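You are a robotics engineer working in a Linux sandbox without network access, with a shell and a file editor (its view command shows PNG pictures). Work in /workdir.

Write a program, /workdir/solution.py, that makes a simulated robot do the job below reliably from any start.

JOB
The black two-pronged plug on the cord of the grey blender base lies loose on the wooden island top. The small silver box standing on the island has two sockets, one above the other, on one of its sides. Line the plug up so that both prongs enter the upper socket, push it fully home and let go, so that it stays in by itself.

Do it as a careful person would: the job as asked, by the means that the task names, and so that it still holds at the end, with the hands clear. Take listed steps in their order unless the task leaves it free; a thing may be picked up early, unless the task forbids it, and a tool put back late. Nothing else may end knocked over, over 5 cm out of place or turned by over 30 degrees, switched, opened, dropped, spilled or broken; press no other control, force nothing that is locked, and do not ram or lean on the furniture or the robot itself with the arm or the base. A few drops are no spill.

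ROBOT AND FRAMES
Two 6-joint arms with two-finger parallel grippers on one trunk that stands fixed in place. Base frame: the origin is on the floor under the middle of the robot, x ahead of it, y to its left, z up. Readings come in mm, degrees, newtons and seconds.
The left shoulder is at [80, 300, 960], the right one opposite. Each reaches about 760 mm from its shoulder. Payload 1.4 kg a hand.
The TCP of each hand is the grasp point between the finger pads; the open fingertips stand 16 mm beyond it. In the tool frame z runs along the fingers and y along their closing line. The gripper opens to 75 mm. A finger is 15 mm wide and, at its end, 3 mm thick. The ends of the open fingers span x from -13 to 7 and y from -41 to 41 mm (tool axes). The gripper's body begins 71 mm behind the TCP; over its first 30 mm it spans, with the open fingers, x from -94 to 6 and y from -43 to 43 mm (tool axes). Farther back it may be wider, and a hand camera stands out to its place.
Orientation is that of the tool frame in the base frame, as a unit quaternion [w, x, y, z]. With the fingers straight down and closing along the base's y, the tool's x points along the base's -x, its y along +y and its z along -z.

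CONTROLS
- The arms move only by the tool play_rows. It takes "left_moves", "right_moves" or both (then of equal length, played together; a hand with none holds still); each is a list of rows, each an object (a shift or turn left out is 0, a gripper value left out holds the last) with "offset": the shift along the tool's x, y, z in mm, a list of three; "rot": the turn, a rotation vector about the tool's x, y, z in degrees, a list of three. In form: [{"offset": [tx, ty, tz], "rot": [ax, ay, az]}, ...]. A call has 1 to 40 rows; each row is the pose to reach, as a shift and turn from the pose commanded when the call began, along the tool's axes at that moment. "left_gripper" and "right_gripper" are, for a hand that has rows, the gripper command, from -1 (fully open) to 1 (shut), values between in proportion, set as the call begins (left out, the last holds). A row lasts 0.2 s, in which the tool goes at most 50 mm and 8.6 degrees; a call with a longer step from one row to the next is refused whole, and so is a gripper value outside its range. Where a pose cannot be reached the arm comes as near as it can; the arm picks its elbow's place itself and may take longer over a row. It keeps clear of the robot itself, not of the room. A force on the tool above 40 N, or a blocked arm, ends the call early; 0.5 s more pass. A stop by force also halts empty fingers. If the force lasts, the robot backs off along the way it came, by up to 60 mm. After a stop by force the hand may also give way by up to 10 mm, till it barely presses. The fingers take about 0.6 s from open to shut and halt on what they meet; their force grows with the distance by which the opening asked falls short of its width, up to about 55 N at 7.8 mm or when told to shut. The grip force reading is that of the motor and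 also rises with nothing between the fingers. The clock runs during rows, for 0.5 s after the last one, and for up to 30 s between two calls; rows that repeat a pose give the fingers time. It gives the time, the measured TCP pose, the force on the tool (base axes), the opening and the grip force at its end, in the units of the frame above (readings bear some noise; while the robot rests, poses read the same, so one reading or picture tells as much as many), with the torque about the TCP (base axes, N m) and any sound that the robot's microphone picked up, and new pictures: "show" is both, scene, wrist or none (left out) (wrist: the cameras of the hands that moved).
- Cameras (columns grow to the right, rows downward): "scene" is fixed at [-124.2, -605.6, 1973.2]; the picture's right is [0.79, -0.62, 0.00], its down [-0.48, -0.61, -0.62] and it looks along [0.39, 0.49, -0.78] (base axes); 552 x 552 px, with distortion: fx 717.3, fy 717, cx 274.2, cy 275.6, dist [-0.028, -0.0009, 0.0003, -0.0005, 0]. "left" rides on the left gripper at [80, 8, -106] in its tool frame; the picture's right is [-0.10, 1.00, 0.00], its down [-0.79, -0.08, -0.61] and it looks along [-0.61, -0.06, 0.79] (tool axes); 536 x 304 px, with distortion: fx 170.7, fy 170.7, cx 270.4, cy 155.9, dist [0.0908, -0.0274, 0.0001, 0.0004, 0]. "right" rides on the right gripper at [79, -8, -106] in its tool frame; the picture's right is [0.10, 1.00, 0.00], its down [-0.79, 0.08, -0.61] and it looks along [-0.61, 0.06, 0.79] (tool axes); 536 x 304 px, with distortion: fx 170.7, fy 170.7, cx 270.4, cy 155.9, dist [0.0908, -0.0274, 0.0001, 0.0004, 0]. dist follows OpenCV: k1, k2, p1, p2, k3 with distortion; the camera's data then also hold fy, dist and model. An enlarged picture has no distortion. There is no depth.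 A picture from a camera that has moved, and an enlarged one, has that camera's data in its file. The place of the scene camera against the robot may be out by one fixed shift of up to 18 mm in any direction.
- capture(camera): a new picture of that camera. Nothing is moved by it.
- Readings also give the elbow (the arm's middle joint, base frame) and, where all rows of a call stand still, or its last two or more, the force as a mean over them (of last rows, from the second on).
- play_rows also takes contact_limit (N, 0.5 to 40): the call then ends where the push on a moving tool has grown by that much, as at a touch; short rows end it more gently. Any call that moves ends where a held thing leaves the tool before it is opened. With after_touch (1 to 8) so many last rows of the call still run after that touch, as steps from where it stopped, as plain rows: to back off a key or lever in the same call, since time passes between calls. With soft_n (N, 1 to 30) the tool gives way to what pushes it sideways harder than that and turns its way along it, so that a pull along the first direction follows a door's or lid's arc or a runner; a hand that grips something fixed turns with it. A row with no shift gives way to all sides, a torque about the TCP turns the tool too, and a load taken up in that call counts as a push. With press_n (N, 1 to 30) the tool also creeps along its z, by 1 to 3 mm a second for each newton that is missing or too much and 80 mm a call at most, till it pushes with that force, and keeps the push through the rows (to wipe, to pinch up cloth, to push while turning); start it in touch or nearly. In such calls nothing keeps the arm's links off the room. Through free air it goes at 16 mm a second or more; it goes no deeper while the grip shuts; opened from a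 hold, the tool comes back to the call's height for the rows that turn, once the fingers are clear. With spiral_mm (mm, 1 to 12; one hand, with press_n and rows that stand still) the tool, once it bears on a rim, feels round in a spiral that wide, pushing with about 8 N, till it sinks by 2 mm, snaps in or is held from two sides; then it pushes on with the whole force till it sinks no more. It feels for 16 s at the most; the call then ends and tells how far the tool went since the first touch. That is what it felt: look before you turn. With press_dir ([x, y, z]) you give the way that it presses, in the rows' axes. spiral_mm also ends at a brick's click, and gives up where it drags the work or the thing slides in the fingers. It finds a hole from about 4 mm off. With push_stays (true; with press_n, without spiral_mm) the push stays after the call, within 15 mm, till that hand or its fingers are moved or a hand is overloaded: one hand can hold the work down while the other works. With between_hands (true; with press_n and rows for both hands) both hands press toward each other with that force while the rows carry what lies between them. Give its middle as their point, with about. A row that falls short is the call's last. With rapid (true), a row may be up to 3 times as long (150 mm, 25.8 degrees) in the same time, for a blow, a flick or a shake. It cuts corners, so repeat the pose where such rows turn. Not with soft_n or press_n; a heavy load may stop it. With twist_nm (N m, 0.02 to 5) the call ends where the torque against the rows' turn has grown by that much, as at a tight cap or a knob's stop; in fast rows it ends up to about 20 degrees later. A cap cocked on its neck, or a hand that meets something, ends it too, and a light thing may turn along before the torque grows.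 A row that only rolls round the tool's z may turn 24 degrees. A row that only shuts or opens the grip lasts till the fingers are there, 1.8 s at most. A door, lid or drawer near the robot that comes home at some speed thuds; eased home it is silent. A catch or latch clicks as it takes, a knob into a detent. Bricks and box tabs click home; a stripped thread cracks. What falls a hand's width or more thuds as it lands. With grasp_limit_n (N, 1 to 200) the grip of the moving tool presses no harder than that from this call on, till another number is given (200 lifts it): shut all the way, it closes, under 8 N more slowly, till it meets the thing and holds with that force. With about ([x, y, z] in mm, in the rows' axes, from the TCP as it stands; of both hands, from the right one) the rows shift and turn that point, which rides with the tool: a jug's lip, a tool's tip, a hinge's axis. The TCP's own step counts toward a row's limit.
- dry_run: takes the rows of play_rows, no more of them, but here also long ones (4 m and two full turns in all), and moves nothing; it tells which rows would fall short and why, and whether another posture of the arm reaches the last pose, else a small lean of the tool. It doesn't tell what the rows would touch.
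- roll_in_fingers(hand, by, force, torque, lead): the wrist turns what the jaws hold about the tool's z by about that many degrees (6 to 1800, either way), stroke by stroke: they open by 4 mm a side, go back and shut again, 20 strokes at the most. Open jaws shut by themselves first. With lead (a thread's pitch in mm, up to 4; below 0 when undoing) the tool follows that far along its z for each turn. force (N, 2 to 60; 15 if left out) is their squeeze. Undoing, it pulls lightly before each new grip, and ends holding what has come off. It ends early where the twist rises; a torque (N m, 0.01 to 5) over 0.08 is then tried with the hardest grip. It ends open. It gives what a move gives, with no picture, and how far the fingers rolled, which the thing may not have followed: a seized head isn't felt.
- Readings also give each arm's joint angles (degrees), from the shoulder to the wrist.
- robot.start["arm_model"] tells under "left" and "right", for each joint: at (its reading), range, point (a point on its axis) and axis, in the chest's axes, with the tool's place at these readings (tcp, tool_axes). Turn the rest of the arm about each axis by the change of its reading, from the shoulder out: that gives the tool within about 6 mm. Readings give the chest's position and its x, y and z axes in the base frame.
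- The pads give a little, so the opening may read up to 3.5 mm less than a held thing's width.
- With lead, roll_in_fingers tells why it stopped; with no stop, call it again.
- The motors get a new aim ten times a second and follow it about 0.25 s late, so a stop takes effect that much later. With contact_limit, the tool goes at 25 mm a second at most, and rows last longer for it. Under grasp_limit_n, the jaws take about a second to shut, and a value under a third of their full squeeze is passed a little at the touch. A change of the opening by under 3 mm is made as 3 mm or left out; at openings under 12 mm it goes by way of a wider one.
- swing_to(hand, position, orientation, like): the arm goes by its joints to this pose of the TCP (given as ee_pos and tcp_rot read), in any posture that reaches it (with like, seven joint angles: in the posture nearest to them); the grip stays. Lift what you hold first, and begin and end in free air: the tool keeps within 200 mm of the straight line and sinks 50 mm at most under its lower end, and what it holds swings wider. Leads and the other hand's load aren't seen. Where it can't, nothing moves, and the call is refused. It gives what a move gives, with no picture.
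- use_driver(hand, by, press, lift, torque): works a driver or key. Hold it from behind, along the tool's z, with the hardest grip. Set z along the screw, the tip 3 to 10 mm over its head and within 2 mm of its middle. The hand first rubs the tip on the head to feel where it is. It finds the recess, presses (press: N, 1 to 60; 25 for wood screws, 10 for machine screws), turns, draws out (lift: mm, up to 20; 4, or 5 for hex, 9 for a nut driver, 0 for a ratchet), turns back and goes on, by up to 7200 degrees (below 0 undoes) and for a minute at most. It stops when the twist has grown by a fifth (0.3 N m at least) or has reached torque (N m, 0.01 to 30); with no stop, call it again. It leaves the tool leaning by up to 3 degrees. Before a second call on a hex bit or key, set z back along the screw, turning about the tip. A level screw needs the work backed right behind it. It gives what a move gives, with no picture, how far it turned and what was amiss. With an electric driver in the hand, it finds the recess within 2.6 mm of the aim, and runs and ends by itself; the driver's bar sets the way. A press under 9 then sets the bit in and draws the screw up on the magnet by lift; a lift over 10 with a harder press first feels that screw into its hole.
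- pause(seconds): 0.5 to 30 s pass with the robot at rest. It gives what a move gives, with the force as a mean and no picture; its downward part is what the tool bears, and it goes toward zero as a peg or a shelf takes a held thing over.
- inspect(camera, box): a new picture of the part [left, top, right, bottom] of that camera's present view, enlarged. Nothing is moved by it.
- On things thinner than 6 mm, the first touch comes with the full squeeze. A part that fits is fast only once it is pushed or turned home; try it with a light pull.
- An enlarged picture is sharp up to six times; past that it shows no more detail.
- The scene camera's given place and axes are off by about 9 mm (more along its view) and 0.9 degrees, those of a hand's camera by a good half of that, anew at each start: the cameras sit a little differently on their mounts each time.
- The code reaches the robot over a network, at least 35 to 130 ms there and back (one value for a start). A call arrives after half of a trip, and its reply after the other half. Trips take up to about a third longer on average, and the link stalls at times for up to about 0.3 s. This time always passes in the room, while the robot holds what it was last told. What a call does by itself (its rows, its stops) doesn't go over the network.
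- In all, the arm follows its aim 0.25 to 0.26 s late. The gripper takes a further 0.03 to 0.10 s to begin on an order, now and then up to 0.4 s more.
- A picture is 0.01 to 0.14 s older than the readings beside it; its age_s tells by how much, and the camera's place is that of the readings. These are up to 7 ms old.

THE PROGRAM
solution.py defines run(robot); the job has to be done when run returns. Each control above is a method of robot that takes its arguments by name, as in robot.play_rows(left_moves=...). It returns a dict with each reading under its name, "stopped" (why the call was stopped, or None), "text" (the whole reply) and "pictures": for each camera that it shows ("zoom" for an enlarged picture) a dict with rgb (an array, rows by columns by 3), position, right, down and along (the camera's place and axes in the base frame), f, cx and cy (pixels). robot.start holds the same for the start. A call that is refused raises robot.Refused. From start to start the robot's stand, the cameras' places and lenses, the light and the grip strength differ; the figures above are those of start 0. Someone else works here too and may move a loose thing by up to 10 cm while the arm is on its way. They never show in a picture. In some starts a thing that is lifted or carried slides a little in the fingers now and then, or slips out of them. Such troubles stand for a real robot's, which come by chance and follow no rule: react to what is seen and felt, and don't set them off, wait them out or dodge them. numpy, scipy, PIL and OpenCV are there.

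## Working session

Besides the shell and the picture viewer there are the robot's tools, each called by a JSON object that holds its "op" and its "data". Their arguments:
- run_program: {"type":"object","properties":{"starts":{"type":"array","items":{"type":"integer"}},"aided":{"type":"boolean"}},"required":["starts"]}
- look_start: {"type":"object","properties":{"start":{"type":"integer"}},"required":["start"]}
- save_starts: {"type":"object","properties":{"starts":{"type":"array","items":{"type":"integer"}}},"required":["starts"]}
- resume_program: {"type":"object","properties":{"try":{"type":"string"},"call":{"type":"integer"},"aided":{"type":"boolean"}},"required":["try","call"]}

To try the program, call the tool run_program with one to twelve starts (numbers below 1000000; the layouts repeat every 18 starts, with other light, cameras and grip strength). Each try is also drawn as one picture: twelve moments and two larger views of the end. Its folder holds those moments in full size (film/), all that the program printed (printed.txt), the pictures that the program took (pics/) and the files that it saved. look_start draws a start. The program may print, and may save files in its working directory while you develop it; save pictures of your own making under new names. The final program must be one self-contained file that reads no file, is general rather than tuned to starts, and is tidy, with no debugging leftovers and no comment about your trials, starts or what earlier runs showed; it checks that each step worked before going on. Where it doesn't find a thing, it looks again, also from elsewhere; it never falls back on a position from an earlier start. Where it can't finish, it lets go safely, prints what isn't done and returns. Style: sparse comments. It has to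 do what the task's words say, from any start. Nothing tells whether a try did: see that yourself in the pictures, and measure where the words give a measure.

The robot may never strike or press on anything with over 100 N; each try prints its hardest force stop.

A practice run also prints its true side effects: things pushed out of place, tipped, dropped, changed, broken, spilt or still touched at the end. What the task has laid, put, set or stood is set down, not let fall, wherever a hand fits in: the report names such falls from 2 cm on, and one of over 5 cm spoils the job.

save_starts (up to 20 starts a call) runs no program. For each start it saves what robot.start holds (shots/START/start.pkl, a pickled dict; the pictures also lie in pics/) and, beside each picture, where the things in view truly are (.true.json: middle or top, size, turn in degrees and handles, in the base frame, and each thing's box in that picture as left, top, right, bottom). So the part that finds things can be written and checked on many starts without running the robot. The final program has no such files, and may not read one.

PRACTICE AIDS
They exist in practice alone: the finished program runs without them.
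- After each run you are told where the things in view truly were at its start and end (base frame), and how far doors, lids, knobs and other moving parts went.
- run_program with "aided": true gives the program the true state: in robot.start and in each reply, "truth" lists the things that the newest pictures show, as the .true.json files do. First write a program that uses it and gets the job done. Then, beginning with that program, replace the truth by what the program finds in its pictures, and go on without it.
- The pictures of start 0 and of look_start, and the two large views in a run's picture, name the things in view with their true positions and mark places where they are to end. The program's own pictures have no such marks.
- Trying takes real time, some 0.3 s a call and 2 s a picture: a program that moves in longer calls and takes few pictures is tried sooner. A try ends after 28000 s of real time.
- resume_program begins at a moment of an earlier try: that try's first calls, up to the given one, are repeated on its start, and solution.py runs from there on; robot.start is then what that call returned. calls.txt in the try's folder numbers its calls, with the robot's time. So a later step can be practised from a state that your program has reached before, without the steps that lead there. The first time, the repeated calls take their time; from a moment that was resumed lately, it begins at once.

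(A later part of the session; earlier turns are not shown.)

{"op": "run_program", "data": {"starts": [2001,2002,2003,2004,2005,2006,2007,2008,2009,2010,2011,2012]}}

```text
start 2001: the program ran to its end; ended at 71 s after 66 calls; force stops 0; side effects: none; picture: runs/044_start2001/film.png
truly, at the start (base frame, mm): blender plug middle [500.0, 100.0, 918.0], turned -179.0 degrees; island outlet upper socket middle [490.0, -76.0, 998.0], turned -180.0 degrees; wind-up timer middle [529.0, 372.0, 942.0], turned 20.0 degrees; timer dial middle [539.0, 345.0, 944.0], turned to 0.0 degrees (shut 0.0, open 300.0); thing middle [490.0, -130.0, 965.0], turned -180.0 degrees; blender cord middle [557.0, 57.0, 949.0]; blender middle [680.0, 150.0, 975.0], turned -180.0 degrees; blender drive middle [680.0, 150.0, 1046.0], turned to -0.0 degrees (shut 0.0, open 180.0); boiled potato middle [748.0, 334.0, 926.0]; mashing bowl middle [750.0, 330.0, 936.0], turned 180.0 degrees
truly, at the end (base frame, mm): blender plug middle [490.0, -55.0, 989.0], turned 180.0 degrees; island outlet upper socket middle [490.0, -76.0, 998.0], turned -180.0 degrees; timer dial middle [539.0, 345.0, 944.0], turned to 0.0 degrees (shut 0.0, open 300.0); wind-up timer middle [529.0, 372.0, 942.0], turned 20.0 degrees; blender cord middle [566.0, 13.0, 972.0]; thing middle [490.0, -130.0, 965.0], turned -180.0 degrees; blender drive middle [680.0, 150.0, 1046.0], turned to -0.0 degrees (shut 0.0, open 180.0); blender speed dial middle [680.0, 243.0, 985.0], turned to 0.0 degrees (shut 0.0, open 120.0); blender middle [680.0, 150.0, 975.0], turned -180.0 degrees; mashing bowl middle [750.0, 330.0, 936.0], turned 180.0 degrees; boiled potato middle [748.0, 334.0, 926.0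]; kitchen scale middle [720.0, -50.0, 909.0], turned 0.0 degrees
truly, parts that move: timer dial turns from 0 (shut) to 300 (open) degrees: 0 at the start, 0 to 0 on the way, 0 at the end; blender drive turns from 0 (shut) to 180 (open) degrees: -0 at the start, -0 to -0 on the way, -0 at the end; blender speed dial turns from 0 (shut) to 120 (open) degrees: 0 at the start, 0 to 0 on the way, 0 at the end; kitchen scale tare button slides from 0 (shut) to 2 (open) mm: -0 at the start, -0 to -0 on the way, -0 at the end

start 2002: the program ran to its end; ended at 92 s after 80 calls; force stops 0; side effects: none; picture: runs/044_start2002/film.png
truly, at the start (base frame, mm): blender plug middle [600.0, 100.0, 918.0], turned -179.0 degrees; island outlet upper socket middle [590.0, -76.0, 998.0], turned -180.0 degrees; wind-up timer middle [629.0, 372.0, 942.0], turned 20.0 degrees; timer dial middle [639.0, 345.0, 944.0], turned to 0.0 degrees (shut 0.0, open 300.0); thing middle [590.0, -130.0, 965.0], turned -180.0 degrees; blender cord middle [657.0, 57.0, 949.0]; blender speed dial middle [780.0, 243.0, 985.0], turned to 0.0 degrees (shut 0.0, open 120.0); blender middle [780.0, 150.0, 975.0], turned -180.0 degrees; blender drive middle [780.0, 150.0, 1046.0], turned to -0.0 degrees (shut 0.0, open 180.0)
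truly, at the end (base frame, mm): blender plug middle [590.0, -55.0, 989.0], turned 180.0 degrees; island outlet upper socket middle [590.0, -76.0, 998.0], turned -180.0 degrees; thing middle [590.0, -130.0, 965.0], turned -180.0 degrees; timer dial middle [639.0, 345.0, 944.0], turned to 0.0 degrees (shut 0.0, open 300.0); wind-up timer middle [629.0, 372.0, 942.0], turned 20.0 degrees; blender cord middle [667.0, 12.0, 972.0]; blender drive middle [780.0, 150.0, 1046.0], turned to 0.0 degrees (shut 0.0, open 180.0); blender middle [780.0, 150.0, 975.0], turned 180.0 degrees; blender speed dial middle [780.0, 243.0, 985.0], turned to 0.0 degrees (shut 0.0, open 120.0)
truly, parts that move: timer dial turns from 0 (shut) to 300 (open) degrees: 0 at the start, 0 to 0 on the way, 0 at the end; blender speed dial turns from 0 (shut) to 120 (open) degrees: 0 at the start, 0 to 0 on the way, 0 at the end; blender drive turns from 0 (shut) to 180 (open) degrees: -0 at the start, -0 to -0 on the way, 0 at the end; kitchen scale tare button slides from 0 (shut) to 2 (open) mm: -0 at the start, -0 to -0 on the way, -0 at the end

start 2003: the program ran to its end; ended at 75 s after 66 calls; force stops 0; side effects: none; picture: runs/044_start2003/film.png
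truly, at the start (base frame, mm): blender plug middle [550.0, 100.0, 918.0], turned -179.0 degrees; island outlet upper socket middle [540.0, -76.0, 998.0], turned -180.0 degrees; wind-up timer middle [579.0, 372.0, 942.0], turned 20.0 degrees; timer dial middle [589.0, 345.0, 944.0], turned to 0.0 degrees (shut 0.0, open 300.0); thing middle [540.0, -130.0, 965.0], turned -180.0 degrees; blender cord middle [607.0, 57.0, 949.0]; blender speed dial middle [730.0, 243.0, 985.0], turned to 0.0 degrees (shut 0.0, open 120.0); blender middle [730.0, 150.0, 975.0], turned -180.0 degrees; blender drive middle [730.0, 150.0, 1046.0], turned to -0.0 degrees (shut 0.0, open 180.0); boiled potato middle [798.0, 334.0, 926.0]; mashing bowl middle [800.0, 330.0, 936.0], turned 180.0 degrees; kitchen scale middle [770.0, -50.0, 909.0], turned 0.0 degrees
truly, at the end (base frame, mm): blender plug middle [540.0, -55.0, 989.0], turned 180.0 degrees; island outlet upper socket middle [540.0, -76.0, 998.0], turned -180.0 degrees; thing middle [540.0, -130.0, 965.0], turned -180.0 degrees; timer dial middle [589.0, 345.0, 944.0], turned to 0.0 degrees (shut 0.0, open 300.0); wind-up timer middle [579.0, 372.0, 942.0], turned 20.0 degrees; blender cord middle [616.0, 13.0, 972.0]; blender drive middle [730.0, 150.0, 1046.0], turned to -0.0 degrees (shut 0.0, open 180.0); blender speed dial middle [730.0, 243.0, 985.0], turned to 0.0 degrees (shut 0.0, open 120.0); blender middle [730.0, 150.0, 975.0], turned -180.0 degrees; kitchen scale middle [770.0, -50.0, 909.0], turned 0.0 degrees
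truly, parts that move: timer dial turns from 0 (shut) to 300 (open) degrees: 0 at the start, 0 to 0 on the way, 0 at the end; blender speed dial turns from 0 (shut) to 120 (open) degrees: 0 at the start, 0 to 0 on the way, 0 at the end; blender drive turns from 0 (shut) to 180 (open) degrees: -0 at the start, -0 to -0 on the way, -0 at the end; kitchen scale tare button slides from 0 (shut) to 2 (open) mm: -0 at the start, -0 to -0 on the way, -0 at the end

start 2004: the program ran to its end; ended at 73 s after 68 calls; force stops 0; side effects: none; picture: runs/044_start2004/film.png
truly, at the start (base frame, mm): blender plug middle [500.0, 100.0, 918.0], turned -179.0 degrees; island outlet upper socket middle [490.0, -76.0, 998.0], turned -180.0 degrees; wind-up timer middle [529.0, 372.0, 942.0], turned 20.0 degrees; timer dial middle [539.0, 345.0, 944.0], turned to 0.0 degrees (shut 0.0, open 300.0); thing middle [490.0, -130.0, 965.0], turned -180.0 degrees; blender cord middle [557.0, 57.0, 949.0]; blender middle [680.0, 150.0, 975.0], turned -180.0 degrees; blender drive middle [680.0, 150.0, 1046.0], turned to -0.0 degrees (shut 0.0, open 180.0); boiled potato middle [748.0, 334.0, 926.0]; mashing bowl middle [750.0, 330.0, 936.0], turned 180.0 degrees
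truly, at the end (base frame, mm): blender plug middle [490.0, -55.0, 989.0], turned 180.0 degrees; island outlet upper socket middle [490.0, -76.0, 998.0], turned -180.0 degrees; timer dial middle [539.0, 345.0, 944.0], turned to 0.0 degrees (shut 0.0, open 300.0); wind-up timer middle [529.0, 372.0, 942.0], turned 20.0 degrees; blender cord middle [566.0, 13.0, 972.0]; thing middle [490.0, -130.0, 965.0], turned -180.0 degrees; blender drive middle [680.0, 150.0, 1046.0], turned to -0.0 degrees (shut 0.0, open 180.0); blender speed dial middle [680.0, 243.0, 985.0], turned to 0.0 degrees (shut 0.0, open 120.0); blender middle [680.0, 150.0, 975.0], turned -180.0 degrees; mashing bowl middle [750.0, 330.0, 936.0], turned 180.0 degrees; boiled potato middle [748.0, 334.0, 926.0]; kitchen scale middle [720.0, -50.0, 909.0], turned 0.0 degrees
truly, parts that move: timer dial turns from 0 (shut) to 300 (open) degrees: 0 at the start, 0 to 0 on the way, 0 at the end; blender drive turns from 0 (shut) to 180 (open) degrees: -0 at the start, -0 to -0 on the way, -0 at the end; blender speed dial turns from 0 (shut) to 120 (open) degrees: 0 at the start, 0 to 0 on the way, 0 at the end; kitchen scale tare button slides from 0 (shut) to 2 (open) mm: -0 at the start, -0 to -0 on the way, -0 at the end

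start 2005: the program ran to its end; ended at 75 s after 70 calls; force stops 0; side effects: none; picture: runs/044_start2005/film.png
truly, at the start (base frame, mm): blender plug middle [600.0, 100.0, 918.0], turned -179.0 degrees; island outlet upper socket middle [590.0, -76.0, 998.0], turned -180.0 degrees; wind-up timer middle [629.0, 372.0, 942.0], turned 20.0 degrees; timer dial middle [639.0, 345.0, 944.0], turned to 0.0 degrees (shut 0.0, open 300.0); thing middle [590.0, -130.0, 965.0], turned -180.0 degrees; blender cord middle [657.0, 57.0, 949.0]; blender speed dial middle [780.0, 243.0, 985.0], turned to 0.0 degrees (shut 0.0, open 120.0); blender middle [780.0, 150.0, 975.0], turned -180.0 degrees; blender drive middle [780.0, 150.0, 1046.0], turned to -0.0 degrees (shut 0.0, open 180.0)
truly, at the end (base frame, mm): blender plug middle [590.0, -55.0, 989.0], turned 180.0 degrees; island outlet upper socket middle [590.0, -76.0, 998.0], turned -180.0 degrees; thing middle [590.0, -130.0, 965.0], turned -180.0 degrees; timer dial middle [639.0, 345.0, 944.0], turned to 0.0 degrees (shut 0.0, open 300.0); wind-up timer middle [629.0, 372.0, 942.0], turned 20.0 degrees; blender cord middle [666.0, 13.0, 972.0]; blender drive middle [780.0, 150.0, 1046.0], turned to -0.0 degrees (shut 0.0, open 180.0); blender speed dial middle [780.0, 243.0, 985.0], turned to 0.0 degrees (shut 0.0, open 120.0); blender middle [780.0, 150.0, 975.0], turned -180.0 degrees
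truly, parts that move: timer dial turns from 0 (shut) to 300 (open) degrees: 0 at the start, 0 to 0 on the way, 0 at the end; blender speed dial turns from 0 (shut) to 120 (open) degrees: 0 at the start, 0 to 0 on the way, 0 at the end; blender drive turns from 0 (shut) to 180 (open) degrees: -0 at the start, -0 to -0 on the way, -0 at the end; kitchen scale tare button slides from 0 (shut) to 2 (open) mm: -0 at the start, -0 to -0 on the way, -0 at the end

start 2006: the program ran to its end; ended at 74 s after 66 calls; force stops 0; side effects: none; picture: runs/044_start2006/film.png
truly, at the start (base frame, mm): blender plug middle [550.0, 100.0, 918.0], turned -179.0 degrees; island outlet upper socket middle [540.0, -76.0, 998.0], turned -180.0 degrees; wind-up timer middle [579.0, 372.0, 942.0], turned 20.0 degrees; timer dial middle [589.0, 345.0, 944.0], turned to 0.0 degrees (shut 0.0, open 300.0); thing middle [540.0, -130.0, 965.0], turned -180.0 degrees; blender cord middle [607.0, 57.0, 949.0]; blender middle [730.0, 150.0, 975.0], turned -180.0 degrees; blender drive middle [730.0, 150.0, 1046.0], turned to -0.0 degrees (shut 0.0, open 180.0); boiled potato middle [798.0, 334.0, 926.0]; mashing bowl middle [800.0, 330.0, 936.0], turned 180.0 degrees; kitchen scale middle [770.0, -50.0, 909.0], turned 0.0 degrees
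truly, at the end (base frame, mm): blender plug middle [540.0, -55.0, 989.0], turned 180.0 degrees; island outlet upper socket middle [540.0, -76.0, 998.0], turned -180.0 degrees; thing middle [540.0, -130.0, 965.0], turned -180.0 degrees; timer dial middle [589.0, 345.0, 944.0], turned to 0.0 degrees (shut 0.0, open 300.0); wind-up timer middle [579.0, 372.0, 942.0], turned 20.0 degrees; blender cord middle [616.0, 14.0, 972.0]; blender drive middle [730.0, 150.0, 1046.0], turned to -0.0 degrees (shut 0.0, open 180.0); blender speed dial middle [730.0, 243.0, 985.0], turned to 0.0 degrees (shut 0.0, open 120.0); blender middle [730.0, 150.0, 975.0], turned -180.0 degrees; mashing bowl middle [800.0, 330.0, 936.0], turned 180.0 degrees; boiled potato middle [798.0, 334.0, 926.0]; kitchen scale middle [770.0, -50.0, 909.0], turned 0.0 degrees
truly, parts that move: timer dial turns from 0 (shut) to 300 (open) degrees: 0 at the start, 0 to 0 on the way, 0 at the end; blender drive turns from 0 (shut) to 180 (open) degrees: -0 at the start, -0 to -0 on the way, -0 at the end; blender speed dial turns from 0 (shut) to 120 (open) degrees: 0 at the start, 0 to 0 on the way, 0 at the end; kitchen scale tare button slides from 0 (shut) to 2 (open) mm: -0 at the start, -0 to -0 on the way, -0 at the end

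start 2007: the program ran to its end; ended at 90 s after 79 calls; force stops 0; side effects: none; picture: runs/044_start2007/film.png
truly, at the start (base frame, mm): blender plug middle [500.0, 100.0, 918.0], turned -179.0 degrees; island outlet upper socket middle [490.0, -76.0, 998.0], turned -180.0 degrees; wind-up timer middle [529.0, 372.0, 942.0], turned 20.0 degrees; timer dial middle [539.0, 345.0, 944.0], turned to 0.0 degrees (shut 0.0, open 300.0); thing middle [490.0, -130.0, 965.0], turned -180.0 degrees; blender cord middle [557.0, 57.0, 949.0]; blender middle [680.0, 150.0, 975.0], turned -180.0 degrees; blender drive middle [680.0, 150.0, 1046.0], turned to -0.0 degrees (shut 0.0, open 180.0); boiled potato middle [748.0, 334.0, 926.0]; mashing bowl middle [750.0, 330.0, 936.0], turned 180.0 degrees
truly, at the end (base frame, mm): blender plug middle [490.0, -55.0, 989.0], turned 180.0 degrees; island outlet upper socket middle [490.0, -76.0, 998.0], turned -180.0 degrees; timer dial middle [539.0, 345.0, 944.0], turned to 0.0 degrees (shut 0.0, open 300.0); wind-up timer middle [529.0, 372.0, 942.0], turned 20.0 degrees; blender cord middle [565.0, 15.0, 971.0]; thing middle [490.0, -130.0, 965.0], turned -180.0 degrees; blender drive middle [680.0, 150.0, 1046.0], turned to -0.0 degrees (shut 0.0, open 180.0); blender speed dial middle [680.0, 243.0, 985.0], turned to 0.0 degrees (shut 0.0, open 120.0); blender middle [680.0, 150.0, 975.0], turned -180.0 degrees; mashing bowl middle [750.0, 330.0, 936.0], turned 180.0 degrees; boiled potato middle [748.0, 334.0, 926.0]; kitchen scale middle [720.0, -50.0, 909.0], turned 0.0 degrees
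truly, parts that move: timer dial turns from 0 (shut) to 300 (open) degrees: 0 at the start, 0 to 0 on the way, 0 at the end; blender drive turns from 0 (shut) to 180 (open) degrees: -0 at the start, -0 to -0 on the way, -0 at the end; blender speed dial turns from 0 (shut) to 120 (open) degrees: 0 at the start, 0 to 0 on the way, 0 at the end; kitchen scale tare button slides from 0 (shut) to 2 (open) mm: -0 at the start, -0 to -0 on the way, -0 at the end

start 2008: the program ran to its end; ended at 92 s after 78 calls; force stops 0; side effects: none; picture: runs/044_start2008/film.png
truly, at the start (base frame, mm): blender plug middle [600.0, 100.0, 918.0], turned -179.0 degrees; island outlet upper socket middle [590.0, -76.0, 998.0], turned -180.0 degrees; wind-up timer middle [629.0, 372.0, 942.0], turned 20.0 degrees; timer dial middle [639.0, 345.0, 944.0], turned to 0.0 degrees (shut 0.0, open 300.0); thing middle [590.0, -130.0, 965.0], turned -180.0 degrees; blender cord middle [657.0, 57.0, 949.0]; blender middle [780.0, 150.0, 975.0], turned -180.0 degrees; blender drive middle [780.0, 150.0, 1046.0], turned to -0.0 degrees (shut 0.0, open 180.0)
truly, at the end (base frame, mm): blender plug middle [590.0, -55.0, 989.0], turned 180.0 degrees; island outlet upper socket middle [590.0, -76.0, 998.0], turned -180.0 degrees; thing middle [590.0, -130.0, 965.0], turned -180.0 degrees; timer dial middle [639.0, 345.0, 944.0], turned to 0.0 degrees (shut 0.0, open 300.0); wind-up timer middle [629.0, 372.0, 942.0], turned 20.0 degrees; blender cord middle [667.0, 12.0, 972.0]; blender drive middle [780.0, 150.0, 1046.0], turned to 0.0 degrees (shut 0.0, open 180.0); blender middle [780.0, 150.0, 975.0], turned 180.0 degrees; blender speed dial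 middle [780.0, 243.0, 985.0], turned to 0.0 degrees (shut 0.0, open 120.0)
truly, parts that move: timer dial turns from 0 (shut) to 300 (open) degrees: 0 at the start, 0 to 0 on the way, 0 at the end; blender drive turns from 0 (shut) to 180 (open) degrees: -0 at the start, -0 to -0 on the way, 0 at the end; blender speed dial turns from 0 (shut) to 120 (open) degrees: 0 at the start, 0 to 0 on the way, 0 at the end; kitchen scale tare button slides from 0 (shut) to 2 (open) mm: -0 at the start, -0 to -0 on the way, -0 at the end

start 2009: the program ran to its end; ended at 74 s after 66 calls; force stops 0; side effects: none; picture: runs/044_start2009/film.png
truly, at the start (base frame, mm): blender plug middle [550.0, 100.0, 918.0], turned -179.0 degrees; island outlet upper socket middle [540.0, -76.0, 998.0], turned -180.0 degrees; wind-up timer middle [579.0, 372.0, 942.0], turned 20.0 degrees; timer dial middle [589.0, 345.0, 944.0], turned to 0.0 degrees (shut 0.0, open 300.0); thing middle [540.0, -130.0, 965.0], turned -180.0 degrees; blender cord middle [607.0, 57.0, 949.0]; blender speed dial middle [730.0, 243.0, 985.0], turned to 0.0 degrees (shut 0.0, open 120.0); blender middle [730.0, 150.0, 975.0], turned -180.0 degrees; blender drive middle [730.0, 150.0, 1046.0], turned to -0.0 degrees (shut 0.0, open 180.0); boiled potato middle [798.0, 334.0, 926.0]; mashing bowl middle [800.0, 330.0, 936.0], turned 180.0 degrees
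truly, at the end (base frame, mm): blender plug middle [540.0, -55.0, 989.0], turned 180.0 degrees; island outlet upper socket middle [540.0, -76.0, 998.0], turned -180.0 degrees; thing middle [540.0, -130.0, 965.0], turned -180.0 degrees; timer dial middle [589.0, 345.0, 944.0], turned to 0.0 degrees (shut 0.0, open 300.0); wind-up timer middle [579.0, 372.0, 942.0], turned 20.0 degrees; blender cord middle [616.0, 13.0, 972.0]; blender drive middle [730.0, 150.0, 1046.0], turned to -0.0 degrees (shut 0.0, open 180.0); blender speed dial middle [730.0, 243.0, 985.0], turned to 0.0 degrees (shut 0.0, open 120.0); blender middle [730.0, 150.0, 975.0], turned -180.0 degrees
truly, parts that move: timer dial turns from 0 (shut) to 300 (open) degrees: 0 at the start, 0 to 0 on the way, 0 at the end; blender speed dial turns from 0 (shut) to 120 (open) degrees: 0 at the start, 0 to 0 on the way, 0 at the end; blender drive turns from 0 (shut) to 180 (open) degrees: -0 at the start, -0 to -0 on the way, -0 at the end; kitchen scale tare button slides from 0 (shut) to 2 (open) mm: -0 at the start, -0 to -0 on the way, -0 at the end

start 2010: the program ran to its end; ended at 75 s after 66 calls; force stops 0; side effects: none; picture: runs/044_start2010/film.png
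truly, at the start (base frame, mm): blender plug middle [500.0, 100.0, 918.0], turned -179.0 degrees; island outlet upper socket middle [490.0, -76.0, 998.0], turned -180.0 degrees; wind-up timer middle [529.0, 372.0, 942.0], turned 20.0 degrees; timer dial middle [539.0, 345.0, 944.0], turned to 0.0 degrees (shut 0.0, open 300.0); thing middle [490.0, -130.0, 965.0], turned -180.0 degrees; blender cord middle [557.0, 57.0, 949.0]; blender middle [680.0, 150.0, 975.0], turned -180.0 degrees; blender drive middle [680.0, 150.0, 1046.0], turned to -0.0 degrees (shut 0.0, open 180.0); mashing bowl middle [750.0, 330.0, 936.0], turned 180.0 degrees
truly, at the end (base frame, mm): blender plug middle [490.0, -55.0, 989.0], turned 180.0 degrees; island outlet upper socket middle [490.0, -76.0, 998.0], turned -180.0 degrees; timer dial middle [539.0, 345.0, 944.0], turned to 0.0 degrees (shut 0.0, open 300.0); wind-up timer middle [529.0, 372.0, 942.0], turned 20.0 degrees; blender cord middle [565.0, 14.0, 971.0]; thing middle [490.0, -130.0, 965.0], turned -180.0 degrees; blender drive middle [680.0, 150.0, 1046.0], turned to -0.0 degrees (shut 0.0, open 180.0); blender speed dial middle [680.0, 243.0, 985.0], turned to 0.0 degrees (shut 0.0, open 120.0); blender middle [680.0, 150.0, 975.0], turned -180.0 degrees; mashing bowl middle [750.0, 330.0, 936.0], turned 180.0 degrees; kitchen scale middle [720.0, -50.0, 909.0], turned 0.0 degrees
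truly, parts that move: timer dial turns from 0 (shut) to 300 (open) degrees: 0 at the start, 0 to 0 on the way, 0 at the end; blender drive turns from 0 (shut) to 180 (open) degrees: -0 at the start, -0 to -0 on the way, -0 at the end; blender speed dial turns from 0 (shut) to 120 (open) degrees: 0 at the start, 0 to 0 on the way, 0 at the end; kitchen scale tare button slides from 0 (shut) to 2 (open) mm: -0 at the start, -0 to -0 on the way, -0 at the end

start 2011: the program ran to its end; ended at 105 s after 95 calls; force stops 0; side effects: none; picture: runs/044_start2011/film.png
truly, at the start (base frame, mm): blender plug middle [600.0, 100.0, 918.0], turned -179.0 degrees; island outlet upper socket middle [590.0, -76.0, 998.0], turned -180.0 degrees; wind-up timer middle [629.0, 372.0, 942.0], turned 20.0 degrees; timer dial middle [639.0, 345.0, 944.0], turned to 0.0 degrees (shut 0.0, open 300.0); thing middle [590.0, -130.0, 965.0], turned -180.0 degrees; blender cord middle [657.0, 57.0, 949.0]; blender speed dial middle [780.0, 243.0, 985.0], turned to 0.0 degrees (shut 0.0, open 120.0); blender middle [780.0, 150.0, 975.0], turned -180.0 degrees; lid drawer middle [815.0, 239.0, 759.0], slid to 0.0 (shut 0.0, open 330.0); blender drive middle [780.0, 150.0, 1046.0], turned to -0.0 degrees (shut 0.0, open 180.0)
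truly, at the end (base frame, mm): blender plug middle [590.0, -55.0, 989.0], turned 180.0 degrees; island outlet upper socket middle [590.0, -76.0, 998.0], turned -180.0 degrees; thing middle [590.0, -130.0, 965.0], turned -180.0 degrees; timer dial middle [639.0, 345.0, 944.0], turned to 0.0 degrees (shut 0.0, open 300.0); wind-up timer middle [629.0, 372.0, 942.0], turned 20.0 degrees; blender cord middle [666.0, 13.0, 972.0]; blender drive middle [780.0, 150.0, 1046.0], turned to -0.0 degrees (shut 0.0, open 180.0); blender speed dial middle [780.0, 243.0, 985.0], turned to 0.0 degrees (shut 0.0, open 120.0); blender middle [780.0, 150.0, 975.0], turned -180.0 degrees
truly, parts that move: timer dial turns from 0 (shut) to 300 (open) degrees: 0 at the start, 0 to 0 on the way, 0 at the end; blender speed dial turns from 0 (shut) to 120 (open) degrees: 0 at the start, 0 to 0 on the way, 0 at the end; lid drawer slides from 0 (shut) to 330 (open) mm: 0 at the start, 0 to 0 on the way, 0 at the end; blender drive turns from 0 (shut) to 180 (open) degrees: -0 at the start, -0 to -0 on the way, -0 at the end; kitchen scale tare button slides from 0 (shut) to 2 (open) mm: -0 at the start, -0 to -0 on the way, -0 at the end
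Starting over: the plug is not squarely between the fingers

start 2012: the program ran to its end; ended at 75 s after 66 calls; force stops 0; side effects: none; picture: runs/044_start2012/film.png
truly, at the start (base frame, mm): blender plug middle [550.0, 100.0, 918.0], turned -179.0 degrees; island outlet upper socket middle [540.0, -76.0, 998.0], turned -180.0 degrees; wind-up timer middle [579.0, 372.0, 942.0], turned 20.0 degrees; timer dial middle [589.0, 345.0, 944.0], turned to 0.0 degrees (shut 0.0, open 300.0); thing middle [540.0, -130.0, 965.0], turned -180.0 degrees; blender cord middle [607.0, 57.0, 949.0]; blender speed dial middle [730.0, 243.0, 985.0], turned to 0.0 degrees (shut 0.0, open 120.0); blender middle [730.0, 150.0, 975.0], turned -180.0 degrees; lid drawer middle [765.0, 239.0, 759.0], slid to 0.0 (shut 0.0, open 330.0); blender drive middle [730.0, 150.0, 1046.0], turned to -0.0 degrees (shut 0.0, open 180.0); boiled potato middle [798.0, 334.0, 926.0]; mashing bowl middle [800.0, 330.0, 936.0], turned 180.0 degrees; kitchen scale middle [770.0, -50.0, 909.0], turned 0.0 degrees
truly, at the end (base frame, mm): blender plug middle [540.0, -55.0, 989.0], turned 180.0 degrees; island outlet upper socket middle [540.0, -76.0, 998.0], turned -180.0 degrees; thing middle [540.0, -130.0, 965.0], turned -180.0 degrees; timer dial middle [589.0, 345.0, 944.0], turned to 0.0 degrees (shut 0.0, open 300.0); wind-up timer middle [579.0, 372.0, 942.0], turned 20.0 degrees; blender cord middle [616.0, 13.0, 972.0]; blender drive middle [730.0, 150.0, 1046.0], turned to -0.0 degrees (shut 0.0, open 180.0); blender speed dial middle [730.0, 243.0, 985.0], turned to 0.0 degrees (shut 0.0, open 120.0); blender middle [730.0, 150.0, 975.0], turned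 -180.0 degrees; kitchen scale middle [770.0, -50.0, 909.0], turned 0.0 degrees
truly, parts that move: timer dial turns from 0 (shut) to 300 (open) degrees: 0 at the start, 0 to 0 on the way, 0 at the end; blender speed dial turns from 0 (shut) to 120 (open) degrees: 0 at the start, 0 to 0 on the way, 0 at the end; lid drawer slides from 0 (shut) to 330 (open) mm: 0 at the start, 0 to 0 on the way, 0 at the end; blender drive turns from 0 (shut) to 180 (open) degrees: -0 at the start, -0 to -0 on the way, -0 at the end; kitchen scale tare button slides from 0 (shut) to 2 (open) mm: -0 at the start, -0 to -0 on the way, -0 at the end
```

```bash
cd /workdir && python3 - <<'EOF'
from PIL import Image, ImageDraw
import glob
l=[sorted(glob.glob(f'runs/044_start{s}/pics/*_zoom.png'))[-1] for s in range(2001,2013)]
z=sorted(glob.glob('runs/044_start2011/pics/*_zoom.png')); print([x[-12:-9] for x in z])
l+=z[4:12]
W=Image.new('RGB',(4*440,5*252))
for i,f in enumerate(l):
    im=Image.open(f).convert('RGB').rotate(180).resize((440,251)); ImageDraw.Draw(im).text((3,3),f.split('start')[1],fill=(0,255,0)); W.paste(im,((i%4)*440,(i//4)*252))
W.save('tmp/v.png')
EOF
sed -n 14,40p runs/044_start2011/calls.txt | tr '\n' ';'
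```

```text
['003', '005', '006', '007', '011', '015', '017', '019', '040', '043', '047', '050', '051', '053', '054', '064', '067', '069', '070', '072', '073', '076', '077', '079', '080', '082', '083', '085', '086', '089', '113']
14 12.5 s play_rows;15 12.5 s inspect;16 13.8 s play_rows;17 13.9 s inspect;18 15.7 s play_rows;19 17.1 s play_rows;20 18.1 s play_rows;21 19.3 s play_rows;22 20.5 s play_rows;23 21.5 s play_rows;24 23.3 s play_rows;25 24.3 s play_rows;26 25.2 s play_rows;27 27.4 s play_rows;28 28.4 s play_rows;29 29.6 s play_rows;30 30.8 s play_rows;31 33.8 s play_rows;32 34.8 s play_rows;33 37.4 s play_rows;34 37.5 s inspect;35 38.5 s play_rows;36 38.5 s capture;37 38.7 s inspect;38 40.5 s play_rows;39 44.1 s play_rows;40 44.2 s inspect;
```

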